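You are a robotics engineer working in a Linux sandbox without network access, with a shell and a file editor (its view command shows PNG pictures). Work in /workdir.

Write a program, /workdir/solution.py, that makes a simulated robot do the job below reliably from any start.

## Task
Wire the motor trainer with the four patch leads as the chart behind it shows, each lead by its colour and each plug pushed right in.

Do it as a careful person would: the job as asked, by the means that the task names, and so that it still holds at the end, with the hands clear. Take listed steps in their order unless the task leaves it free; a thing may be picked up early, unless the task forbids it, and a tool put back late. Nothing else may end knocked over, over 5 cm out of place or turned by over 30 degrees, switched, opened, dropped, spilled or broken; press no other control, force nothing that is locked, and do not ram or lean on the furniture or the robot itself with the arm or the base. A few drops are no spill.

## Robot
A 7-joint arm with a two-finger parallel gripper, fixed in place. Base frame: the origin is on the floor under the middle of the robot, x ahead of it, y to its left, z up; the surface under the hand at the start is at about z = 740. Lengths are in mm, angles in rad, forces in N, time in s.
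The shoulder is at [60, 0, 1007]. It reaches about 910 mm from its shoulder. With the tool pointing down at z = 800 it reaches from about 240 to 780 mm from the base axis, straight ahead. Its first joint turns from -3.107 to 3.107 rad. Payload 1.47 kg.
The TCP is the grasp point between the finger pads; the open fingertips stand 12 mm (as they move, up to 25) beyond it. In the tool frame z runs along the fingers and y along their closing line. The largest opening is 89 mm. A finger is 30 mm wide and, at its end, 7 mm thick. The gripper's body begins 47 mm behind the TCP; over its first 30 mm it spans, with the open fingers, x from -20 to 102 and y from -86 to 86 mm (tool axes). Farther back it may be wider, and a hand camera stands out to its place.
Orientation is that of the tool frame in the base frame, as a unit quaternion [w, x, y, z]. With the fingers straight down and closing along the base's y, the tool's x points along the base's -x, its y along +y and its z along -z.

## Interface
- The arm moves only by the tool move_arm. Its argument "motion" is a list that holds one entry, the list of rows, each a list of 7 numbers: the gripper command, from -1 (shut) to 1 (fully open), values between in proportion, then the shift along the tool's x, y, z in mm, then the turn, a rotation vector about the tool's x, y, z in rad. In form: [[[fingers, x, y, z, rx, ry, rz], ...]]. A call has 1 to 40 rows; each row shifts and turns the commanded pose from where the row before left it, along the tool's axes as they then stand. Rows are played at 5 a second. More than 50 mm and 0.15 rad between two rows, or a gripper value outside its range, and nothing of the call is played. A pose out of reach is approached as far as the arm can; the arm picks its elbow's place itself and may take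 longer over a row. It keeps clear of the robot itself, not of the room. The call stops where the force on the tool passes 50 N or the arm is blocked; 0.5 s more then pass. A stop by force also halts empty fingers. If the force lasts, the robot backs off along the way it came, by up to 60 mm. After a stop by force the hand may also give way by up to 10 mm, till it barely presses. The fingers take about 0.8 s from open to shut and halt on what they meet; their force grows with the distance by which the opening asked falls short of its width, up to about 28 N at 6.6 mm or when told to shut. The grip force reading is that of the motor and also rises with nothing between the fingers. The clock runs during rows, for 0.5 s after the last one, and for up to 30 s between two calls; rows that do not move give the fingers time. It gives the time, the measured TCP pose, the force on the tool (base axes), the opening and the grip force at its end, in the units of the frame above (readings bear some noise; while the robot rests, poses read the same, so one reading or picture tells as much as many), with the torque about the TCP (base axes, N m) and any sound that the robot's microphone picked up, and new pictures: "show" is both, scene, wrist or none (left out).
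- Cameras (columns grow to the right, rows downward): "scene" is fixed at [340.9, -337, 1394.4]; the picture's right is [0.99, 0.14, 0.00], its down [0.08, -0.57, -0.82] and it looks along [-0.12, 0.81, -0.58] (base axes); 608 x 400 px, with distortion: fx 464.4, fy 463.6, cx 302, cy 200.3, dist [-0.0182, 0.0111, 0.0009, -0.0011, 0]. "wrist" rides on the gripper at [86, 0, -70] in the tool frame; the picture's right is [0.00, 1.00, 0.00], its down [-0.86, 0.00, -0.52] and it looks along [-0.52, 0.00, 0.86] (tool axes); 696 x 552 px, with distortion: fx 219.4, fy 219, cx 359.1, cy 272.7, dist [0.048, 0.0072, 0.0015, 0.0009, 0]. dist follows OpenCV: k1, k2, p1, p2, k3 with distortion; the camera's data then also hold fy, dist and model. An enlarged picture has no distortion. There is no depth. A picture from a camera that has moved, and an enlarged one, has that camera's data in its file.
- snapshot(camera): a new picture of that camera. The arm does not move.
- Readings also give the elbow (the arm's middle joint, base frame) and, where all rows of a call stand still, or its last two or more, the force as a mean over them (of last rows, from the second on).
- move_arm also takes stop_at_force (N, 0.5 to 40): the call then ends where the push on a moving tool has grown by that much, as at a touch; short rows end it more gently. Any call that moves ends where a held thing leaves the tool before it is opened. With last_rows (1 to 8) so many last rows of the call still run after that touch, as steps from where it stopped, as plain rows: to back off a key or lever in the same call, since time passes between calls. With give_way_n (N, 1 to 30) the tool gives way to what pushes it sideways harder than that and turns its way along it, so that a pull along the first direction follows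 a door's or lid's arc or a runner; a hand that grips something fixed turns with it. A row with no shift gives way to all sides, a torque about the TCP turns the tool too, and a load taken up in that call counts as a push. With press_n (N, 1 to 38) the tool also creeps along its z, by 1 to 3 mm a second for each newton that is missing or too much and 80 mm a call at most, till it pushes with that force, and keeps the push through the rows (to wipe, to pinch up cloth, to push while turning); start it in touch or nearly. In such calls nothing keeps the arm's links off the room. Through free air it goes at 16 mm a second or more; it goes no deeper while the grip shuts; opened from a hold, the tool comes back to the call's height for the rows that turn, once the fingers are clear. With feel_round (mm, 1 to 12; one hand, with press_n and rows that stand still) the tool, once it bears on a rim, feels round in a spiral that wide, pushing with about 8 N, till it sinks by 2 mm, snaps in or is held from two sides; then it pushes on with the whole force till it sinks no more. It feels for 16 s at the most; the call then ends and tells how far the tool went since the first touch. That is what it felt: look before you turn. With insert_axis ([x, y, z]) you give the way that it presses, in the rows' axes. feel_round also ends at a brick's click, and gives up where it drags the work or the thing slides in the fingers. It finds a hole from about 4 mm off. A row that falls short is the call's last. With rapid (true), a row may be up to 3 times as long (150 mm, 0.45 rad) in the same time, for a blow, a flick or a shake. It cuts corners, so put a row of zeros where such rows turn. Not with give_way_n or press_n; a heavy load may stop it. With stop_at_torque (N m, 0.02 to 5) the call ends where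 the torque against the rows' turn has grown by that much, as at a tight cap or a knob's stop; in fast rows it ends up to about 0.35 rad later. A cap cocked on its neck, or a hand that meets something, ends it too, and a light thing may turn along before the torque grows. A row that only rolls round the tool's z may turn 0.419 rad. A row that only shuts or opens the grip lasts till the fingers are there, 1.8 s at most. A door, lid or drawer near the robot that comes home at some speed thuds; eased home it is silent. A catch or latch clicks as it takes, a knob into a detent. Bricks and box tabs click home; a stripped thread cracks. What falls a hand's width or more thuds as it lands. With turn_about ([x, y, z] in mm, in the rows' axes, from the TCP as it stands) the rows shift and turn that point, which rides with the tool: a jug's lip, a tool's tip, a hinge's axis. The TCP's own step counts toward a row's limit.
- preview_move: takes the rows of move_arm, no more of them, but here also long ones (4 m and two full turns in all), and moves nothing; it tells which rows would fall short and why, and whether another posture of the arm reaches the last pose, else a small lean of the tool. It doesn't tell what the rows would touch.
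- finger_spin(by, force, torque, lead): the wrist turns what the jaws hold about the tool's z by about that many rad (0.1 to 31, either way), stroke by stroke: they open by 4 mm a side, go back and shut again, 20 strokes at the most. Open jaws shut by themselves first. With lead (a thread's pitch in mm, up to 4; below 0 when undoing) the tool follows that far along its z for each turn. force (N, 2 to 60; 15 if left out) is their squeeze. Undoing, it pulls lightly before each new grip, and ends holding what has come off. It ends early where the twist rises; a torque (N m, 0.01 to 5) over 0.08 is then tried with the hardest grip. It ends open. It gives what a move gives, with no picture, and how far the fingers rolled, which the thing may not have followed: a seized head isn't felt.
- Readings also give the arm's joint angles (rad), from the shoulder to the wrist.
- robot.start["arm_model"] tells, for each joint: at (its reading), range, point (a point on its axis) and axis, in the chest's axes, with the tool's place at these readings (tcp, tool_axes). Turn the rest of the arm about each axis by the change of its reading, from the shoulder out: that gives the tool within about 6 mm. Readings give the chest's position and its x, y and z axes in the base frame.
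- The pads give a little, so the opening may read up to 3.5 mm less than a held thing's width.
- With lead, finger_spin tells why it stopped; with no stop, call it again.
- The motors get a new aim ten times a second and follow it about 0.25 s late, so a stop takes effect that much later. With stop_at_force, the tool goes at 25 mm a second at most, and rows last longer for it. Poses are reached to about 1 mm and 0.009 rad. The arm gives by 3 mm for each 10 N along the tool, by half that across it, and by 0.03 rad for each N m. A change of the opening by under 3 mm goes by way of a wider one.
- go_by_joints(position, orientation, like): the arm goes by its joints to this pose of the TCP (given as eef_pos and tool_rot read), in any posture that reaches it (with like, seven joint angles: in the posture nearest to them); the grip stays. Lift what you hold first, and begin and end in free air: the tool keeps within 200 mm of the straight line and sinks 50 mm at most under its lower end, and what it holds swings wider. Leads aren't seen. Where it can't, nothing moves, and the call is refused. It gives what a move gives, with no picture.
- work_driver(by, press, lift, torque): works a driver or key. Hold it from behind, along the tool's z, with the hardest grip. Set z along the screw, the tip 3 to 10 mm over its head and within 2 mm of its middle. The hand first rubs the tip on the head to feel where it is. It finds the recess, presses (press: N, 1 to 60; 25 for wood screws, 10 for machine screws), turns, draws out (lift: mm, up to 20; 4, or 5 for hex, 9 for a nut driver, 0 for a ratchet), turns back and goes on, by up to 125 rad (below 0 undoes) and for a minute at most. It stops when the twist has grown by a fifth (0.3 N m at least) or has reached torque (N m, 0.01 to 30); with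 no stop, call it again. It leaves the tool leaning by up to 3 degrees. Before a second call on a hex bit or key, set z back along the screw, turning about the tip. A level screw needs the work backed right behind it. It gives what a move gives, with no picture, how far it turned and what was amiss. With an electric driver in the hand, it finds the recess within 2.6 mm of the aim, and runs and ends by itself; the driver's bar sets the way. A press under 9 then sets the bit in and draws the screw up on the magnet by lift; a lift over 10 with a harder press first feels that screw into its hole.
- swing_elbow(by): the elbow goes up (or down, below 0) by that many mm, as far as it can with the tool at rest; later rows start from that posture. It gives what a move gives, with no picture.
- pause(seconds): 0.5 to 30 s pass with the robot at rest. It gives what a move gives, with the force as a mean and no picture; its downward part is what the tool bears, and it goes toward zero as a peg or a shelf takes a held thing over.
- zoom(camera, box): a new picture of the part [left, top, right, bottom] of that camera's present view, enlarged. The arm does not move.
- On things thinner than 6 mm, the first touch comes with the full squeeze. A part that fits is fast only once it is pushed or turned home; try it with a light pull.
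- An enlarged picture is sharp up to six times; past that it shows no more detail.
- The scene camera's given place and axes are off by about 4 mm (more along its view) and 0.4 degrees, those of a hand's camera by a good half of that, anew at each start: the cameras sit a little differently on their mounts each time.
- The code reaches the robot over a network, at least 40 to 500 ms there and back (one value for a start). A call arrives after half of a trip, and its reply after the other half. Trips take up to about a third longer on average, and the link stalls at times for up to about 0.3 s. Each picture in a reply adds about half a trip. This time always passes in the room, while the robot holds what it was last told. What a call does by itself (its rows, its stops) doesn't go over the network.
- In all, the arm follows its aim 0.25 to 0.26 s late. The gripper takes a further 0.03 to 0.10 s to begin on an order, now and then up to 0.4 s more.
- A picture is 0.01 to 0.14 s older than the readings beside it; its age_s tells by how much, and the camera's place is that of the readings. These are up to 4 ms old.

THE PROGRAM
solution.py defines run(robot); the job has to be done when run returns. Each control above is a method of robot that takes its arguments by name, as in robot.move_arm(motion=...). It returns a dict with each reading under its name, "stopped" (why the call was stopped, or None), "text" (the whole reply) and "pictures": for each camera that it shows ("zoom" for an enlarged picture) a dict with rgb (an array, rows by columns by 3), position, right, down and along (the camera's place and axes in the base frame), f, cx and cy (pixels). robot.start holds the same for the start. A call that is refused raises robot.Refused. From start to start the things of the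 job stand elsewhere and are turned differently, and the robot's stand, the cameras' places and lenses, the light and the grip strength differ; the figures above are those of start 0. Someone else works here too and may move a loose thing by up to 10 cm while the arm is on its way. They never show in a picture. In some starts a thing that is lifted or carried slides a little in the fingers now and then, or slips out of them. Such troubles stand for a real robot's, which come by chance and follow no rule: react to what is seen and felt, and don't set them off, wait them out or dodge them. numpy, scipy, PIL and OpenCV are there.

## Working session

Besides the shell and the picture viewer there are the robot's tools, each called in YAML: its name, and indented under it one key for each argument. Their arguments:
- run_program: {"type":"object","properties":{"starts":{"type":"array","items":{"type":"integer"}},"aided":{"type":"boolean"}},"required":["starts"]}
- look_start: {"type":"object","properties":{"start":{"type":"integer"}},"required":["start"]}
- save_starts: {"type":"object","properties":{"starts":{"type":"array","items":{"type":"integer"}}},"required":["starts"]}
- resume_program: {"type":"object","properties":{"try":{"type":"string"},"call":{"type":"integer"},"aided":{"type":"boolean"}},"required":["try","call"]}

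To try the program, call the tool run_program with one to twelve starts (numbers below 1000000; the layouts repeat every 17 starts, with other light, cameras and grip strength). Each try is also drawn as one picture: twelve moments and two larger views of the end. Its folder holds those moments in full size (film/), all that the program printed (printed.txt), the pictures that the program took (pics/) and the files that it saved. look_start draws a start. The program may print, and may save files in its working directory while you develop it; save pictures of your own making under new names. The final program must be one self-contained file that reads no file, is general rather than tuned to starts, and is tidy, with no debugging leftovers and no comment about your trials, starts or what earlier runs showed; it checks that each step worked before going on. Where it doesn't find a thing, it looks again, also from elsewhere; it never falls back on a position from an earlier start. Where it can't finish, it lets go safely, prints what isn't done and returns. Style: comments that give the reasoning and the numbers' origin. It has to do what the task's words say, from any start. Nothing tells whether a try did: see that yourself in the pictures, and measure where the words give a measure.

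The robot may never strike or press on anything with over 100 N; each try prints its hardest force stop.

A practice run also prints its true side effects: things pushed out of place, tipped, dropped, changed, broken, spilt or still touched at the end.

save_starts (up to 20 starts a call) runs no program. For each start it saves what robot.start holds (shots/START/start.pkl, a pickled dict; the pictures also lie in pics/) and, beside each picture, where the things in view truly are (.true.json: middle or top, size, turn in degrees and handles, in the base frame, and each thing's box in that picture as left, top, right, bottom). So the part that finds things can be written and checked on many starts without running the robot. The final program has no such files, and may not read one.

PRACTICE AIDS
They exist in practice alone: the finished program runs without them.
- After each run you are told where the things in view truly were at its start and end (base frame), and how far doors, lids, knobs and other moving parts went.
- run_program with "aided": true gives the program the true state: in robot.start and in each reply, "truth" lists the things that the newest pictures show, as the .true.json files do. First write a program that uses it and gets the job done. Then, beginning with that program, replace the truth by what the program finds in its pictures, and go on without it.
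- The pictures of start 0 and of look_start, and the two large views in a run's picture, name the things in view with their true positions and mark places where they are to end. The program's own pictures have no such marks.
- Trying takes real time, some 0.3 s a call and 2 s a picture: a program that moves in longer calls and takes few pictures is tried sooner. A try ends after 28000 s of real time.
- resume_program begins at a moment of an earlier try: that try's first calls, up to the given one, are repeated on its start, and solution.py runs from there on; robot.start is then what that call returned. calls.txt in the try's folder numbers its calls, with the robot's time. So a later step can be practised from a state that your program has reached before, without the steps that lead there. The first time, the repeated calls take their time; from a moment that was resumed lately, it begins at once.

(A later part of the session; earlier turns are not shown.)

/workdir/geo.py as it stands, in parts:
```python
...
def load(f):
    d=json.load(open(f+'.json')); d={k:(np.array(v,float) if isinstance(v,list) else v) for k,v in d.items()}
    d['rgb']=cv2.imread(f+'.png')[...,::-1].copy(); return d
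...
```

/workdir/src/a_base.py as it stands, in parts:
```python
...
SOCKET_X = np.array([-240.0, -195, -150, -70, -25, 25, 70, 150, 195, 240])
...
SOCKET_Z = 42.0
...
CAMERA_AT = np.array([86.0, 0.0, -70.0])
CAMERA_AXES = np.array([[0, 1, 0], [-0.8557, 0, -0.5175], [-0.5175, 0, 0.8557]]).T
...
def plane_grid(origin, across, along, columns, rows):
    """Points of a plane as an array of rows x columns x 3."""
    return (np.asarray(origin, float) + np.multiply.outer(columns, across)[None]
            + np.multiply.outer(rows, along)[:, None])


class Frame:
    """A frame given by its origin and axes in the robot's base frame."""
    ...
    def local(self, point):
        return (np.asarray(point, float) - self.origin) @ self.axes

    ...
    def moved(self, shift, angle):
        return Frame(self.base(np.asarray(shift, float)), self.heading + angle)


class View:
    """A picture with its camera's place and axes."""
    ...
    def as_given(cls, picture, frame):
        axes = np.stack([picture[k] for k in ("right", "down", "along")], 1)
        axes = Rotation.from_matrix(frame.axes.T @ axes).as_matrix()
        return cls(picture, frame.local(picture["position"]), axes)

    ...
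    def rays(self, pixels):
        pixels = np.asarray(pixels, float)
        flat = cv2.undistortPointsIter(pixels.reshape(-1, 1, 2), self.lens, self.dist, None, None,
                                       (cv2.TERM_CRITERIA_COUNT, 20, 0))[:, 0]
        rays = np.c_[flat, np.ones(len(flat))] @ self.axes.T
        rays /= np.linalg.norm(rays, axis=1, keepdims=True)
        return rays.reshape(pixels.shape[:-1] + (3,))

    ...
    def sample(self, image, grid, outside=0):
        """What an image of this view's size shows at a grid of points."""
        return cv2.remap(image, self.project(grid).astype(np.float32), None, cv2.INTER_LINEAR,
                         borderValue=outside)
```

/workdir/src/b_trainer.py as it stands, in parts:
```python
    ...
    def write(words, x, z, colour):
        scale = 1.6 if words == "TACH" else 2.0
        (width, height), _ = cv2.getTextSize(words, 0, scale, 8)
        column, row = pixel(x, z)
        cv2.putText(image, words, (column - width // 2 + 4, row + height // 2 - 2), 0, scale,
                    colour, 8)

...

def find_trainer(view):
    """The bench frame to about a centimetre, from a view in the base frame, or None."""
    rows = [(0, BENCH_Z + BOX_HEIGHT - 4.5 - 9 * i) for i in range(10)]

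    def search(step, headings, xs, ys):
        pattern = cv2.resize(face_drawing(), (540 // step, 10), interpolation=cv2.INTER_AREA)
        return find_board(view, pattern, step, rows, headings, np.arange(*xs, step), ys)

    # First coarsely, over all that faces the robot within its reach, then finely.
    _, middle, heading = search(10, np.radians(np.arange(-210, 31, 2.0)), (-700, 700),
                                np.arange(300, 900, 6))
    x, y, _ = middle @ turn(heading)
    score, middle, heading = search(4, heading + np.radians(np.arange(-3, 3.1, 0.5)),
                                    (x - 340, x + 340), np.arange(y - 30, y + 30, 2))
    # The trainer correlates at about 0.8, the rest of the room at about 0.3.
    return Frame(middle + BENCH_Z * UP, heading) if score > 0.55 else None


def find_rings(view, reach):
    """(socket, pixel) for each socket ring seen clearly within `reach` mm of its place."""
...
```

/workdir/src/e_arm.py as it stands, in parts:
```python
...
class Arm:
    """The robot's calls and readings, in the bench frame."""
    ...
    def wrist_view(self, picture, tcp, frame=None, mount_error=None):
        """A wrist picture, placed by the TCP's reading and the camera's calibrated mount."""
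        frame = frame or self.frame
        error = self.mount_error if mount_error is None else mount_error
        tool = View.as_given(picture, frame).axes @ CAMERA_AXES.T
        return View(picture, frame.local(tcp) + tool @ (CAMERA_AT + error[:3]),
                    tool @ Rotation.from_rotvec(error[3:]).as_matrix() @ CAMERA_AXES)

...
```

run_program:
  starts: [1,3,4,7,9,11,14,16]
  aided: true

```text
start 1: the program ran to its end; ended at 32 s after 12 calls; force stops 0; side effects: none; picture: runs/007_start1/film.png
truly, at the start (base frame, mm): red patch lead middle [253.0, 418.0, 744.0]; red patch plug middle [288.0, 516.0, 746.0], turned -45.0 degrees; red patch plug middle [356.0, 466.0, 746.0], turned -43.0 degrees; black patch lead middle [175.0, 464.0, 745.0]; black patch plug middle [166.0, 578.0, 746.0], turned -20.0 degrees; black patch plug middle [248.0, 541.0, 746.0], turned -18.0 degrees; yellow patch lead middle [311.0, 233.0, 743.0]; yellow patch plug middle [361.0, 332.0, 746.0], turned -51.0 degrees; yellow patch plug middle [418.0, 262.0, 746.0], turned -51.0 degrees; blue patch lead middle [252.0, 335.0, 744.0]; blue patch plug middle [283.0, 442.0, 746.0], turned -39.0 degrees; blue patch plug middle [350.0, 382.0, 746.0], turned -41.0 degrees; processor module middle [23.0, 670.0, 761.0], turned -45.0 degrees; blue fuse middle [98.0, 694.0, 762.0], turned -45.0 degrees; encoder knob middle [-26.0, 719.0, 768.0], turned -45.0 degrees; red fuse middle [61.0, 731.0, 762.0], turned -45.0 degrees
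truly, at the end (base frame, mm): red patch lead middle [253.0, 418.0, 744.0]; red patch plug middle [288.0, 516.0, 746.0], turned -45.0 degrees; red patch plug middle [356.0, 466.0, 746.0], turned -43.0 degrees; black patch lead middle [175.0, 464.0, 745.0]; yellow patch lead middle [311.0, 233.0, 743.0]; yellow patch plug middle [361.0, 332.0, 746.0], turned -51.0 degrees; yellow patch plug middle [418.0, 262.0, 746.0], turned -51.0 degrees; blue patch lead middle [252.0, 335.0, 744.0]; blue patch plug middle [283.0, 442.0, 746.0], turned -39.0 degrees; blue patch plug middle [350.0, 382.0, 746.0], turned -41.0 degrees; wiring chart middle [578.0, 631.0, 915.0], turned -46.0 degrees; servo carton middle [629.0, 132.0, 750.0], turned -41.0 degrees; jumper wire carton middle [696.0, 199.0, 748.0], turned -48.0 degrees; pocket multimeter middle [559.0, 61.0, 748.0], turned 43.0 degrees; brown kit box inner wall middle [708.0, 60.0, 741.0], turned to -0.0 degrees (shut 90.0, open 0.0)
truly, parts that move: brown kit box inner wall turns from 90 (shut) to 0 (open) degrees: -0 at the start, -0 to -0 on the way, -0 at the end
[417.90010768 478.71129086 740.        ] -45.0 5.818293333053589
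[-0.36, 0.492, 1.442, 1.869, -0.517, 1.25, -2.466]

start 3: the program ran to its end; ended at 32 s after 12 calls; force stops 0; side effects: none; picture: runs/007_start3/film.png
truly, at the start (base frame, mm): red patch lead middle [389.0, 161.0, 743.0]; red patch plug middle [490.0, 205.0, 746.0], turned -91.0 degrees; red patch plug middle [489.0, 115.0, 746.0], turned -91.0 degrees; black patch lead middle [343.0, 384.0, 743.0]; black patch plug middle [453.0, 371.0, 746.0], turned -121.0 degrees; black patch plug middle [407.0, 294.0, 746.0], turned -121.0 degrees; yellow patch lead middle [237.0, 12.0, 741.0]; yellow patch plug middle [346.0, 32.0, 746.0], turned -104.0 degrees; yellow patch plug middle [324.0, -55.0, 746.0], turned -104.0 degrees; blue patch lead middle [379.0, -69.0, 743.0]; blue patch plug middle [448.0, 12.0, 746.0], turned -67.0 degrees; blue patch plug middle [483.0, -71.0, 746.0], turned -67.0 degrees; servo carton middle [438.0, -302.0, 750.0], turned -86.0 degrees; pocket multimeter middle [338.0, -302.0, 748.0], turned -2.0 degrees; jumper wire carton middle [533.0, -302.0, 748.0], turned -93.0 degrees; brown kit box inner wall middle [443.0, -408.0, 741.0], turned to -0.0 degrees (shut 90.0, open 0.0)
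truly, at the end (base frame, mm): red patch lead middle [389.0, 161.0, 743.0]; red patch plug middle [490.0, 205.0, 746.0], turned -91.0 degrees; red patch plug middle [489.0, 115.0, 746.0], turned -91.0 degrees; black patch lead middle [343.0, 384.0, 743.0]; black patch plug middle [453.0, 371.0, 746.0], turned -121.0 degrees; black patch plug middle [407.0, 294.0, 746.0], turned -121.0 degrees; yellow patch lead middle [237.0, 12.0, 741.0]; yellow patch plug middle [346.0, 32.0, 746.0], turned -104.0 degrees; yellow patch plug middle [324.0, -55.0, 746.0], turned -104.0 degrees; blue patch lead middle [379.0, -69.0, 743.0]; blue patch plug middle [448.0, 12.0, 746.0], turned -67.0 degrees; blue patch plug middle [483.0, -71.0, 746.0], turned -67.0 degrees; wiring chart middle [755.0, 107.0, 915.0], turned -89.0 degrees; servo carton middle [438.0, -302.0, 750.0], turned -86.0 degrees; jumper wire carton middle [533.0, -302.0, 748.0], turned -93.0 degrees; pocket multimeter middle [338.0, -302.0, 748.0], turned -2.0 degrees
truly, parts that move: brown kit box inner wall turns from 90 (shut) to 0 (open) degrees: -0 at the start, -0 to -0 on the way, -0 at the end
[542.  79. 740.] -90.0 6.109063148498535
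[-1.457, 1.077, 2.005, 2.213, -0.925, 1.585, -2.068]

start 4: the program ran to its end; ended at 28 s after 12 calls; force stops 0; side effects: none; picture: runs/007_start4/film.png
truly, at the start (base frame, mm): red patch lead middle [265.0, 476.0, 743.0]; red patch plug middle [307.0, 578.0, 746.0], turned -46.0 degrees; red patch plug middle [369.0, 513.0, 746.0], turned -46.0 degrees; black patch lead middle [180.0, 441.0, 743.0]; black patch plug middle [225.0, 542.0, 746.0], turned -48.0 degrees; black patch plug middle [286.0, 475.0, 746.0], turned -48.0 degrees; yellow patch lead middle [497.0, 209.0, 743.0]; yellow patch plug middle [588.0, 271.0, 746.0], turned -80.0 degrees; yellow patch plug middle [604.0, 182.0, 746.0], turned -80.0 degrees; blue patch lead middle [419.0, 304.0, 743.0]; blue patch plug middle [447.0, 411.0, 746.0], turned -39.0 degrees; blue patch plug middle [517.0, 355.0, 746.0], turned -39.0 degrees; processor module middle [94.0, 670.0, 761.0], turned -45.0 degrees; blue fuse middle [169.0, 694.0, 762.0], turned -45.0 degrees
truly, at the end (base frame, mm): red patch lead middle [265.0, 476.0, 743.0]; red patch plug middle [307.0, 578.0, 746.0], turned -46.0 degrees; red patch plug middle [369.0, 513.0, 746.0], turned -46.0 degrees; black patch lead middle [180.0, 441.0, 743.0]; black patch plug middle [286.0, 475.0, 746.0], turned -48.0 degrees; yellow patch lead middle [497.0, 209.0, 743.0]; yellow patch plug middle [588.0, 271.0, 746.0], turned -80.0 degrees; yellow patch plug middle [604.0, 182.0, 746.0], turned -80.0 degrees; blue patch lead middle [419.0, 304.0, 743.0]; blue patch plug middle [447.0, 411.0, 746.0], turned -39.0 degrees; blue patch plug middle [517.0, 355.0, 746.0], turned -39.0 degrees; wiring chart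 middle [653.0, 621.0, 915.0], turned -46.0 degrees; servo carton middle [700.0, 132.0, 750.0], turned -41.0 degrees; jumper wire carton middle [767.0, 199.0, 748.0], turned -48.0 degrees; pocket multimeter middle [629.0, 61.0, 748.0], turned 43.0 degrees; brown kit box inner wall middle [779.0, 60.0, 741.0], turned to -0.0 degrees (shut 90.0, open 0.0)
truly, parts that move: brown kit box inner wall turns from 90 (shut) to 0 (open) degrees: -0 at the start, -0 to -0 on the way, -0 at the end
[498.6056518  477.42371537 740.        ] -44.5 3.9234836101531982
[-0.124, 0.627, 1.237, 1.621, -0.606, 1.339, -2.45]
[   0. -185.  190.] True 8 0.0 [-0.639, 0.52, 1.63, 2.105, -0.581, 1.14, -2.672] None
[ 200. -185.  190.] True 7 0.0 [-0.787, 0.574, 1.426, 1.955, -0.625, 1.175, -2.686] None
[-190.  -50.  190.] True 4 0.0 [0.482, 0.88, 1.1, 1.276, -0.766, 1.421, -2.414] None

start 7: the program ran to its end; ended at 28 s after 12 calls; force stops 0; side effects: none; picture: runs/007_start7/film.png
truly, at the start (base frame, mm): red patch lead middle [275.0, 452.0, 744.0]; red patch plug middle [275.0, 563.0, 746.0], turned -24.0 degrees; red patch plug middle [356.0, 524.0, 746.0], turned -24.0 degrees; black patch lead middle [75.0, 582.0, 743.0]; black patch plug middle [168.0, 642.0, 746.0], turned -81.0 degrees; black patch plug middle [182.0, 553.0, 746.0], turned -81.0 degrees; yellow patch lead middle [367.0, 323.0, 744.0]; yellow patch plug middle [378.0, 430.0, 746.0], turned -34.0 degrees; yellow patch plug middle [466.0, 384.0, 746.0], turned -36.0 degrees; blue patch lead middle [316.0, 388.0, 743.0]; blue patch plug middle [379.0, 479.0, 746.0], turned -60.0 degrees; blue patch plug middle [423.0, 405.0, 746.0], turned -53.0 degrees; pocket multimeter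 middle [559.0, 132.0, 748.0], turned 43.0 degrees; servo carton middle [629.0, 202.0, 750.0], turned -41.0 degrees
truly, at the end (base frame, mm): red patch lead middle [275.0, 452.0, 744.0]; red patch plug middle [275.0, 563.0, 746.0], turned -24.0 degrees; red patch plug middle [356.0, 524.0, 746.0], turned -24.0 degrees; black patch lead middle [75.0, 582.0, 743.0]; black patch plug middle [168.0, 642.0, 746.0], turned -81.0 degrees; black patch plug middle [182.0, 553.0, 746.0], turned -81.0 degrees; yellow patch lead middle [367.0, 323.0, 744.0]; yellow patch plug middle [378.0, 430.0, 746.0], turned -34.0 degrees; yellow patch plug middle [466.0, 384.0, 746.0], turned -36.0 degrees; blue patch lead middle [316.0, 388.0, 743.0]; blue patch plug middle [379.0, 479.0, 746.0], turned -60.0 degrees; blue patch plug middle [423.0, 405.0, 746.0], turned -53.0 degrees; wiring chart middle [574.0, 694.0, 915.0], turned -45.0 degrees; servo carton middle [629.0, 202.0, 750.0], turned -41.0 degrees; jumper wire carton middle [696.0, 270.0, 748.0], turned -48.0 degrees; pocket multimeter middle [559.0, 132.0, 748.0], turned 43.0 degrees
truly, parts that move: brown kit box inner wall turns from 90 (shut) to 0 (open) degrees: -0 at the start, -0 to -0 on the way, -0 at the end
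[410.23664321 555.85150586 740.        ] -44.5 5.513781785964966
[-0.033, 0.62, 1.248, 1.637, -0.602, 1.328, -2.454]

start 9: the program ran to its end; ended at 29 s after 12 calls; force stops 0; side effects: none; picture: runs/007_start9/film.png
truly, at the start (base frame, mm): red patch lead middle [262.0, 408.0, 743.0]; red patch plug middle [288.0, 514.0, 746.0], turned -38.0 degrees; red patch plug middle [361.0, 461.0, 746.0], turned -40.0 degrees; black patch lead middle [153.0, 531.0, 743.0]; black patch plug middle [203.0, 629.0, 746.0], turned -51.0 degrees; black patch plug middle [260.0, 560.0, 746.0], turned -51.0 degrees; yellow patch lead middle [399.0, 252.0, 743.0]; yellow patch plug middle [429.0, 358.0, 746.0], turned -40.0 degrees; yellow patch plug middle [498.0, 300.0, 746.0], turned -40.0 degrees; blue patch lead middle [287.0, 396.0, 744.0]; blue patch plug middle [328.0, 498.0, 746.0], turned -45.0 degrees; blue patch plug middle [391.0, 434.0, 746.0], turned -46.0 degrees
truly, at the end (base frame, mm): red patch lead middle [262.0, 408.0, 743.0]; red patch plug middle [288.0, 514.0, 746.0], turned -38.0 degrees; red patch plug middle [361.0, 461.0, 746.0], turned -40.0 degrees; black patch lead middle [153.0, 531.0, 743.0]; black patch plug middle [203.0, 629.0, 746.0], turned -51.0 degrees; black patch plug middle [260.0, 560.0, 746.0], turned -51.0 degrees; yellow patch lead middle [399.0, 252.0, 743.0]; yellow patch plug middle [429.0, 358.0, 746.0], turned -40.0 degrees; yellow patch plug middle [498.0, 300.0, 746.0], turned -40.0 degrees; blue patch lead middle [287.0, 396.0, 744.0]; blue patch plug middle [328.0, 498.0, 746.0], turned -45.0 degrees; blue patch plug middle [391.0, 434.0, 746.0], turned -46.0 degrees; wiring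 chart middle [503.0, 694.0, 915.0], turned -45.0 degrees; servo carton middle [559.0, 202.0, 750.0], turned -41.0 degrees; jumper wire carton middle [626.0, 269.0, 748.0], turned -48.0 degrees; pocket multimeter middle [488.0, 132.0, 748.0], turned 43.0 degrees
truly, parts that move: brown kit box inner wall turns from 90 (shut) to 0 (open) degrees: -0 at the start, -0 to -0 on the way, -0 at the end
[370.1931805  548.89526242 740.        ] -44.0 5.929140567779541
[-0.152, 0.548, 1.351, 1.778, -0.559, 1.278, -2.45]

start 11: the program ran to its end; ended at 28 s after 12 calls; force stops 0; side effects: none; picture: runs/007_start11/film.png
truly, at the start (base frame, mm): red patch lead middle [297.0, 368.0, 743.0]; red patch plug middle [375.0, 453.0, 746.0], turned -73.0 degrees; red patch plug middle [401.0, 367.0, 746.0], turned -73.0 degrees; black patch lead middle [187.0, 337.0, 743.0]; black patch plug middle [266.0, 414.0, 746.0], turned -70.0 degrees; black patch plug middle [297.0, 330.0, 746.0], turned -70.0 degrees; yellow patch lead middle [480.0, 136.0, 743.0]; yellow patch plug middle [531.0, 234.0, 746.0], turned -49.0 degrees; yellow patch plug middle [586.0, 165.0, 746.0], turned -50.0 degrees; blue patch lead middle [486.0, 156.0, 744.0]; blue patch plug middle [482.0, 262.0, 746.0], turned -28.0 degrees; blue patch plug middle [580.0, 229.0, 746.0], turned -30.0 degrees; wiring chart middle [645.0, 553.0, 915.0], turned -45.0 degrees
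truly, at the end (base frame, mm): red patch lead middle [297.0, 368.0, 743.0]; red patch plug middle [375.0, 453.0, 746.0], turned -73.0 degrees; red patch plug middle [401.0, 367.0, 746.0], turned -73.0 degrees; black patch lead middle [187.0, 337.0, 743.0]; black patch plug middle [266.0, 414.0, 746.0], turned -70.0 degrees; black patch plug middle [297.0, 330.0, 746.0], turned -70.0 degrees; yellow patch lead middle [480.0, 136.0, 743.0]; yellow patch plug middle [531.0, 234.0, 746.0], turned -49.0 degrees; yellow patch plug middle [586.0, 165.0, 746.0], turned -50.0 degrees; blue patch lead middle [486.0, 156.0, 744.0]; blue patch plug middle [482.0, 262.0, 746.0], turned -28.0 degrees; blue patch plug middle [580.0, 229.0, 746.0], turned -30.0 degrees; wiring chart middle [645.0, 553.0, 915.0], turned -45.0 degrees; servo carton middle [700.0, 61.0, 750.0], turned -41.0 degrees; jumper wire carton middle [767.0, 128.0, 748.0], turned -48.0 degrees; pocket multimeter middle [629.0, -10.0, 748.0], turned 43.0 degrees
truly, parts that move: brown kit box inner wall turns from 90 (shut) to 0 (open) degrees: -0 at the start, -0 to -0 on the way, -0 at the end
[492.85342649 417.90010768 740.        ] -45.0 6.154403924942017
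[-0.414, 0.51, 1.412, 1.843, -0.534, 1.253, -2.461]
[-190. -185.  190.] True 5 0.01 [-0.321, 0.291, 1.595, 2.142, -0.344, 1.028, -2.477] None
[   0. -185.  190.] True 5 0.0 [-0.981, 0.569, 1.874, 2.276, -0.597, 1.134, -2.67] None

start 14: the program ran to its end; ended at 29 s after 12 calls; force stops 0; side effects: none; picture: runs/007_start14/film.png
truly, at the start (base frame, mm): red patch lead middle [377.0, 186.0, 743.0]; red patch plug middle [471.0, 244.0, 746.0], turned -83.0 degrees; red patch plug middle [483.0, 155.0, 746.0], turned -83.0 degrees; black patch lead middle [258.0, 237.0, 742.0]; black patch plug middle [363.0, 271.0, 746.0], turned -96.0 degrees; black patch plug middle [354.0, 182.0, 746.0], turned -96.0 degrees; yellow patch lead middle [269.0, -175.0, 743.0]; yellow patch plug middle [369.0, -129.0, 746.0], turned -90.0 degrees; yellow patch plug middle [370.0, -219.0, 746.0], turned -90.0 degrees; blue patch lead middle [362.0, -92.0, 745.0]; blue patch plug middle [472.0, -76.0, 746.0], turned -107.0 degrees; blue patch plug middle [447.0, -162.0, 746.0], turned -107.0 degrees; blue fuse middle [460.0, 421.0, 762.0], turned -90.0 degrees; terminal plug middle [530.0, 421.0, 765.0], turned -90.0 degrees; processor module middle [390.0, 457.0, 761.0], turned -90.0 degrees; wiring chart middle [752.0, 4.0, 915.0], turned -91.0 degrees
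truly, at the end (base frame, mm): red patch plug middle [471.0, 244.0, 746.0], turned -83.0 degrees; red patch plug middle [483.0, 155.0, 746.0], turned -83.0 degrees; black patch lead middle [258.0, 237.0, 742.0]; yellow patch lead middle [269.0, -175.0, 743.0]; yellow patch plug middle [369.0, -129.0, 746.0], turned -90.0 degrees; yellow patch plug middle [370.0, -219.0, 746.0], turned -90.0 degrees; blue patch lead middle [362.0, -92.0, 745.0]; blue patch plug middle [472.0, -76.0, 746.0], turned -107.0 degrees; blue patch plug middle [447.0, -162.0, 746.0], turned -107.0 degrees; wiring chart middle [752.0, 4.0, 915.0], turned -91.0 degrees; servo carton middle [438.0, -352.0, 750.0], turned -86.0 degrees; jumper wire carton middle [533.0, -352.0, 748.0], turned -93.0 degrees; pocket multimeter middle [338.0, -352.0, 748.0], turned -2.0 degrees; brown kit box inner wall middle [443.0, -458.0, 741.0], turned to -0.0 degrees (shut 90.0, open 0.0)
truly, parts that move: brown kit box inner wall turns from 90 (shut) to 0 (open) degrees: -0 at the start, -0 to -0 on the way, -0 at the end
[552.  41. 740.] -90.0 5.859193563461304
[-1.501, 1.035, 1.981, 2.189, -0.906, 1.553, -2.101]
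[   0. -185.  190.] True 4 0.01 [-1.658, 1.211, 2.114, 2.536, -0.925, 1.553, -2.171] None
[ 200. -185.  190.] True 4 0.01 [-2.093, 1.323, 2.039, 2.416, -1.058, 1.684, -2.251] None
[  0. -50. 190.] True 6 0.0 [-1.279, 1.133, 1.824, 2.093, -1.07, 1.552, -2.276] None

start 16: the program ran to its end; ended at 31 s after 12 calls; force stops 0; side effects: none; picture: runs/007_start16/film.png
truly, at the start (base frame, mm): red patch lead middle [364.0, 268.0, 746.0]; red patch plug middle [474.0, 295.0, 746.0], turned -97.0 degrees; red patch plug middle [453.0, 206.0, 746.0], turned -102.0 degrees; black patch lead middle [347.0, 261.0, 743.0]; black patch plug middle [429.0, 342.0, 746.0], turned -67.0 degrees; black patch plug middle [453.0, 255.0, 746.0], turned -67.0 degrees; yellow patch lead middle [365.0, -161.0, 743.0]; yellow patch plug middle [457.0, -99.0, 746.0], turned -80.0 degrees; yellow patch plug middle [472.0, -187.0, 746.0], turned -80.0 degrees; blue patch lead middle [323.0, 97.0, 743.0]; blue patch plug middle [429.0, 131.0, 746.0], turned -96.0 degrees; blue patch plug middle [419.0, 42.0, 746.0], turned -96.0 degrees; blue fuse middle [460.0, 471.0, 762.0], turned -90.0 degrees; terminal plug middle [530.0, 471.0, 765.0], turned -90.0 degrees; processor module middle [390.0, 508.0, 761.0], turned -90.0 degrees; red fuse middle [460.0, 524.0, 762.0], turned -90.0 degrees
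truly, at the end (base frame, mm): red patch lead middle [364.0, 268.0, 746.0]; red patch plug middle [474.0, 295.0, 746.0], turned -97.0 degrees; red patch plug middle [453.0, 206.0, 746.0], turned -102.0 degrees; black patch lead middle [347.0, 261.0, 743.0]; black patch plug middle [429.0, 342.0, 746.0], turned -67.0 degrees; black patch plug middle [453.0, 255.0, 746.0], turned -67.0 degrees; yellow patch lead middle [365.0, -161.0, 743.0]; yellow patch plug middle [457.0, -99.0, 746.0], turned -80.0 degrees; yellow patch plug middle [472.0, -187.0, 746.0], turned -80.0 degrees; blue patch lead middle [323.0, 97.0, 743.0]; blue patch plug middle [429.0, 131.0, 746.0], turned -96.0 degrees; blue patch plug middle [419.0, 42.0, 746.0], turned -96.0 degrees; wiring chart middle [749.0, 93.0, 915.0], turned -90.0 degrees; servo carton middle [438.0, -302.0, 750.0], turned -86.0 degrees; jumper wire carton middle [533.0, -302.0, 748.0], turned -93.0 degrees; pocket multimeter middle [338.0, -302.0, 748.0], turned -2.0 degrees
truly, parts that move: brown kit box inner wall turns from 90 (shut) to 0 (open) degrees: -0 at the start, -0 to -0 on the way, -0 at the end
[546.  99. 740.] -90.0 5.87289834022522
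[-1.403, 1.098, 1.997, 2.192, -0.946, 1.607, -2.059]
```

```bash
cd /workdir; python3 - <<'EOF'
s=open('src/b_trainer.py').read()
s=s.replace('''def find_trainer(view):
    """The bench frame to about a centimetre, from a view in the base frame, or None."""''','''def find_trainer(view, near=None):
    """The bench frame to about a centimetre, from a view in the base frame, or None."""''')
s=s.replace('''    _, middle, heading = search(10, np.radians(np.arange(-210, 31, 2.0)), (-700, 700),
                                np.arange(300, 900, 6))
''','''    if near:
        middle, heading = near.origin, near.heading
    else:
        _, middle, heading = search(10, np.radians(np.arange(-210, 31, 2.0)), (-700, 700),
                                    np.arange(300, 900, 6))
''')
s+='''def calibrate(arm, shots):
    """Fit the bench frame and the wrist camera's mount to the socket rings in (picture, TCP)s.

    Tells whether enough rings agree. The mount is known to about 2 mm and 0.004 rad
    beforehand, which holds the fit where the views say little.
    """
    for reach in (14, 4):
        rings = [find_rings(arm.wrist_view(*shot), reach) for shot in shots]
        if sum(map(len, rings)) < 15:
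            return False

        def misses(guess):
            frame, gaps = arm.frame.moved(guess[:3], guess[3]), []
            for shot, found in zip(shots, rings):
                if found:
                    view = arm.wrist_view(*shot, frame, guess[4:])
                    sockets = np.array([(SOCKET_X[s], 0, SOCKET_Z) for s, _ in found])
                    gaps.append(np.cross(view.rays([p for _, p in found]), sockets - view.at))
            return np.r_[np.concatenate(gaps).ravel(), guess[4:7] / 4, guess[7:] / 0.008]

        fit = least_squares(misses, np.r_[np.zeros(4), arm.mount_error], loss="soft_l1",
                            f_scale=0.2, x_scale="jac")
        arm.frame, arm.mount_error = arm.frame.moved(fit.x[:3], fit.x[3]), fit.x[4:]
    return np.median(np.abs(fit.fun)) < 0.5


'''
open('src/b_trainer.py','w').write(s)
EOF
cat src/a_base.py src/b_trainer.py src/e_arm.py > core.py
cat > dev.py <<'EOF'
from core import *
import pickle,time,types
def loadrun(run):
    o,h,out=pickle.load(open(f'runs/{run}/data.pkl','rb'))
    arm=Arm(types.SimpleNamespace(start=out[0])); arm.frame=Frame(o,h)
    arm.frame=find_trainer(View.as_given(out[2]['pictures']['wrist'],Frame()),arm.frame)
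    shots=[(r['pictures']['wrist'],r['eef_pos']) for r in out]
    ok=calibrate(arm,shots)
    T={}
    for r in out:
        for t in r['truth']: T[(t['name'],tuple(t['centre']))]=t
    return arm,shots,list(T.values()),ok
RUNS=[f'007_start{i}' for i in (1,3,4,7,9,11,14,16)]
EOF
python3 - <<'EOF'
from dev import *
ims=[]
for run in RUNS:
    t=time.time(); arm,shots,T,ok=loadrun(run)
    print(run,ok,arm.frame.origin.round(2),np.degrees(arm.frame.heading).round(2),arm.mount_error.round(4),round(time.time()-t,1),[(arm.frame.local(t['centre']).round(),t['yaw']) for t in T if 'chart' in t['name']])
    v=arm.wrist_view(*shots[0]); a=np.radians(20)
    ims.append(v.sample(v.rgb,plane_grid((0,120,0),(1,0,0),(0,np.sin(a),np.cos(a)),np.arange(-260,260,1.15),np.arange(390,50,-1.15))))
cv2.imwrite('tmp/a.png',np.vstack([np.hstack(ims[:4]),np.hstack(ims[4:])])[...,::-1])
import geo
ims=[]
for f in ('runs/003_start0/pics/013_wrist','runs/005_start0/pics/141_wrist'):
    v=View(geo.load(f),CAMERA_AT+[0,-.5,0],CAMERA_AXES)
    im=v.sample(v.rgb,plane_grid((15,0,0),(0,1,0),(0,0,1),np.arange(-90,90,.2),np.arange(-60,30,.2))); im=(255*(im/255.)**.45).astype(np.uint8); im[::50,:,1]=255; im[:,::50,1]=255; ims.append(im)
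cv2.imwrite('tmp/b.png',np.hstack(ims)[...,::-1])
EOF
```

```text
Traceback (most recent call last):
  File "<stdin>", line 4, in <module>
  File "/workdir/dev.py", line 8, in loadrun
    ok=calibrate(arm,shots)
  File "/workdir/core.py", line 262, in calibrate
    rings = [find_rings(arm.wrist_view(*shot), reach) for shot in shots]
                        ~~~~~~~~~~~~~~^^^^^^^
  File "/workdir/core.py", line 345, in wrist_view
    tool = View.as_given(picture, frame).axes @ CAMERA_AXES.T
           ~~~~~~~~~~~~~^^^^^^^^^^^^^^^^
  File "/workdir/core.py", line 97, in as_given
    axes = Rotation.from_matrix(frame.axes.T @ axes).as_matrix()
                                ^^^^^^^^^^
AttributeError: 'NoneType' object has no attribute 'axes'
```

View /workdir/tmp/a.png

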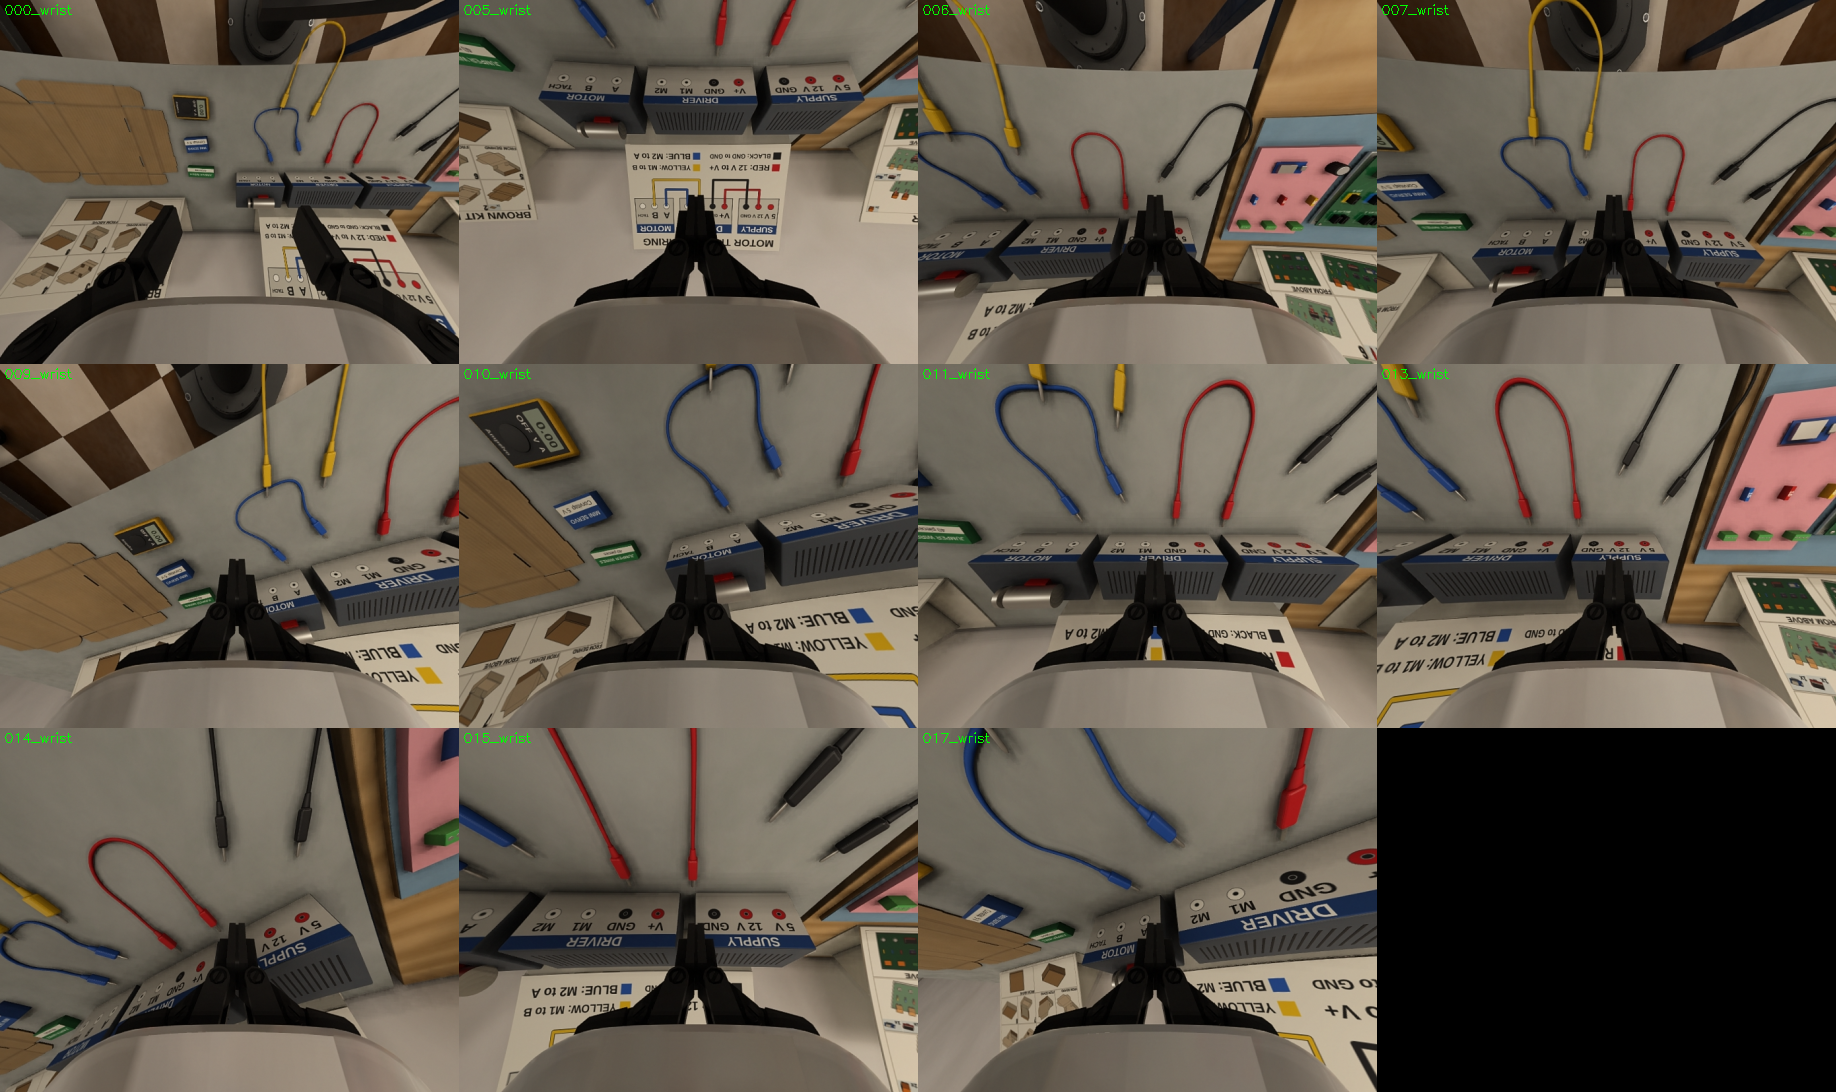

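View /workdir/tmp/b.png

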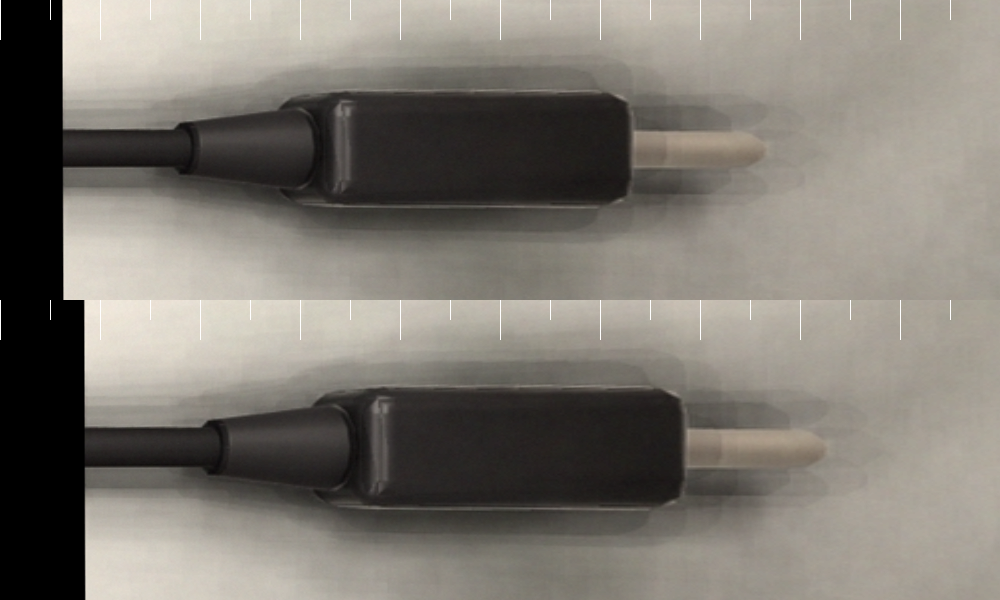

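```bash
cd /workdir; sed -i "s/out\[2\]\['pictures'\]/out[0]['pictures']/" dev.py; rm tmp/a.png tmp/b.png; python3 - <<'EOF'
from dev import *
np.set_printoptions(suppress=True,linewidth=200)
ims=[]
for run in RUNS:
    t=time.time(); arm,shots,T,ok=loadrun(run)
    print(run,ok,arm.frame.origin.round(2),np.degrees(arm.frame.heading).round(2),arm.mount_error.round(4),round(time.time()-t,1),[(arm.frame.local(t['centre']).round(),t['yaw']) for t in T if 'wiring chart' in t['name']])
    v=arm.wrist_view(*shots[0]); a=np.radians(20)
    ims.append(v.sample(v.rgb,plane_grid((0,120,0),(1,0,0),(0,np.sin(a),np.cos(a)),np.arange(-260,260,1.15),np.arange(390,50,-1.15))))
cv2.imwrite('tmp/a.png',np.vstack([np.hstack(ims[:4]),np.hstack(ims[4:])])[...,::-1])
import geo
ims=[]
for f in ('runs/005_start0/pics/141_wrist',):
    v=View(geo.load(f),CAMERA_AT+[0,-.5,0],CAMERA_AXES)
    im=v.sample(v.rgb,plane_grid((15,0,0),(0,1,0),(0,0,1),np.arange(-90,90,.2),np.arange(-60,30,.2))); im=(255*(im/255.)**.45).astype(np.uint8); im[::50,:,1]=255; im[:,::50,1]=255; ims.append(im)
cv2.imwrite('tmp/b.png',np.hstack(ims)[...,::-1])
EOF
```

```text
007_start1 True [426.28 475.42 739.41] -44.86 [ 3.6445 -0.9301 -2.0532 -0.0028 -0.0022 -0.005 ] 1.4 [(array([ -2., 217., 176.]), -46.0)]Traceback (most recent call last):
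  File "<stdin>", line 5, in <module>
  File "/workdir/dev.py", line 8, in loadrun
    ok=calibrate(arm,shots)
  File "/workdir/core.py", line 262, in calibrate
    rings = [find_rings(arm.wrist_view(*shot), reach) for shot in shots]
                        ~~~~~~~~~~~~~~^^^^^^^
  File "/workdir/core.py", line 345, in wrist_view
    tool = View.as_given(picture, frame).axes @ CAMERA_AXES.T
           ~~~~~~~~~~~~~^^^^^^^^^^^^^^^^
  File "/workdir/core.py", line 97, in as_given
    axes = Rotation.from_matrix(frame.axes.T @ axes).as_matrix()
                                ^^^^^^^^^^
AttributeError: 'NoneType' object has no attribute 'axes'
```

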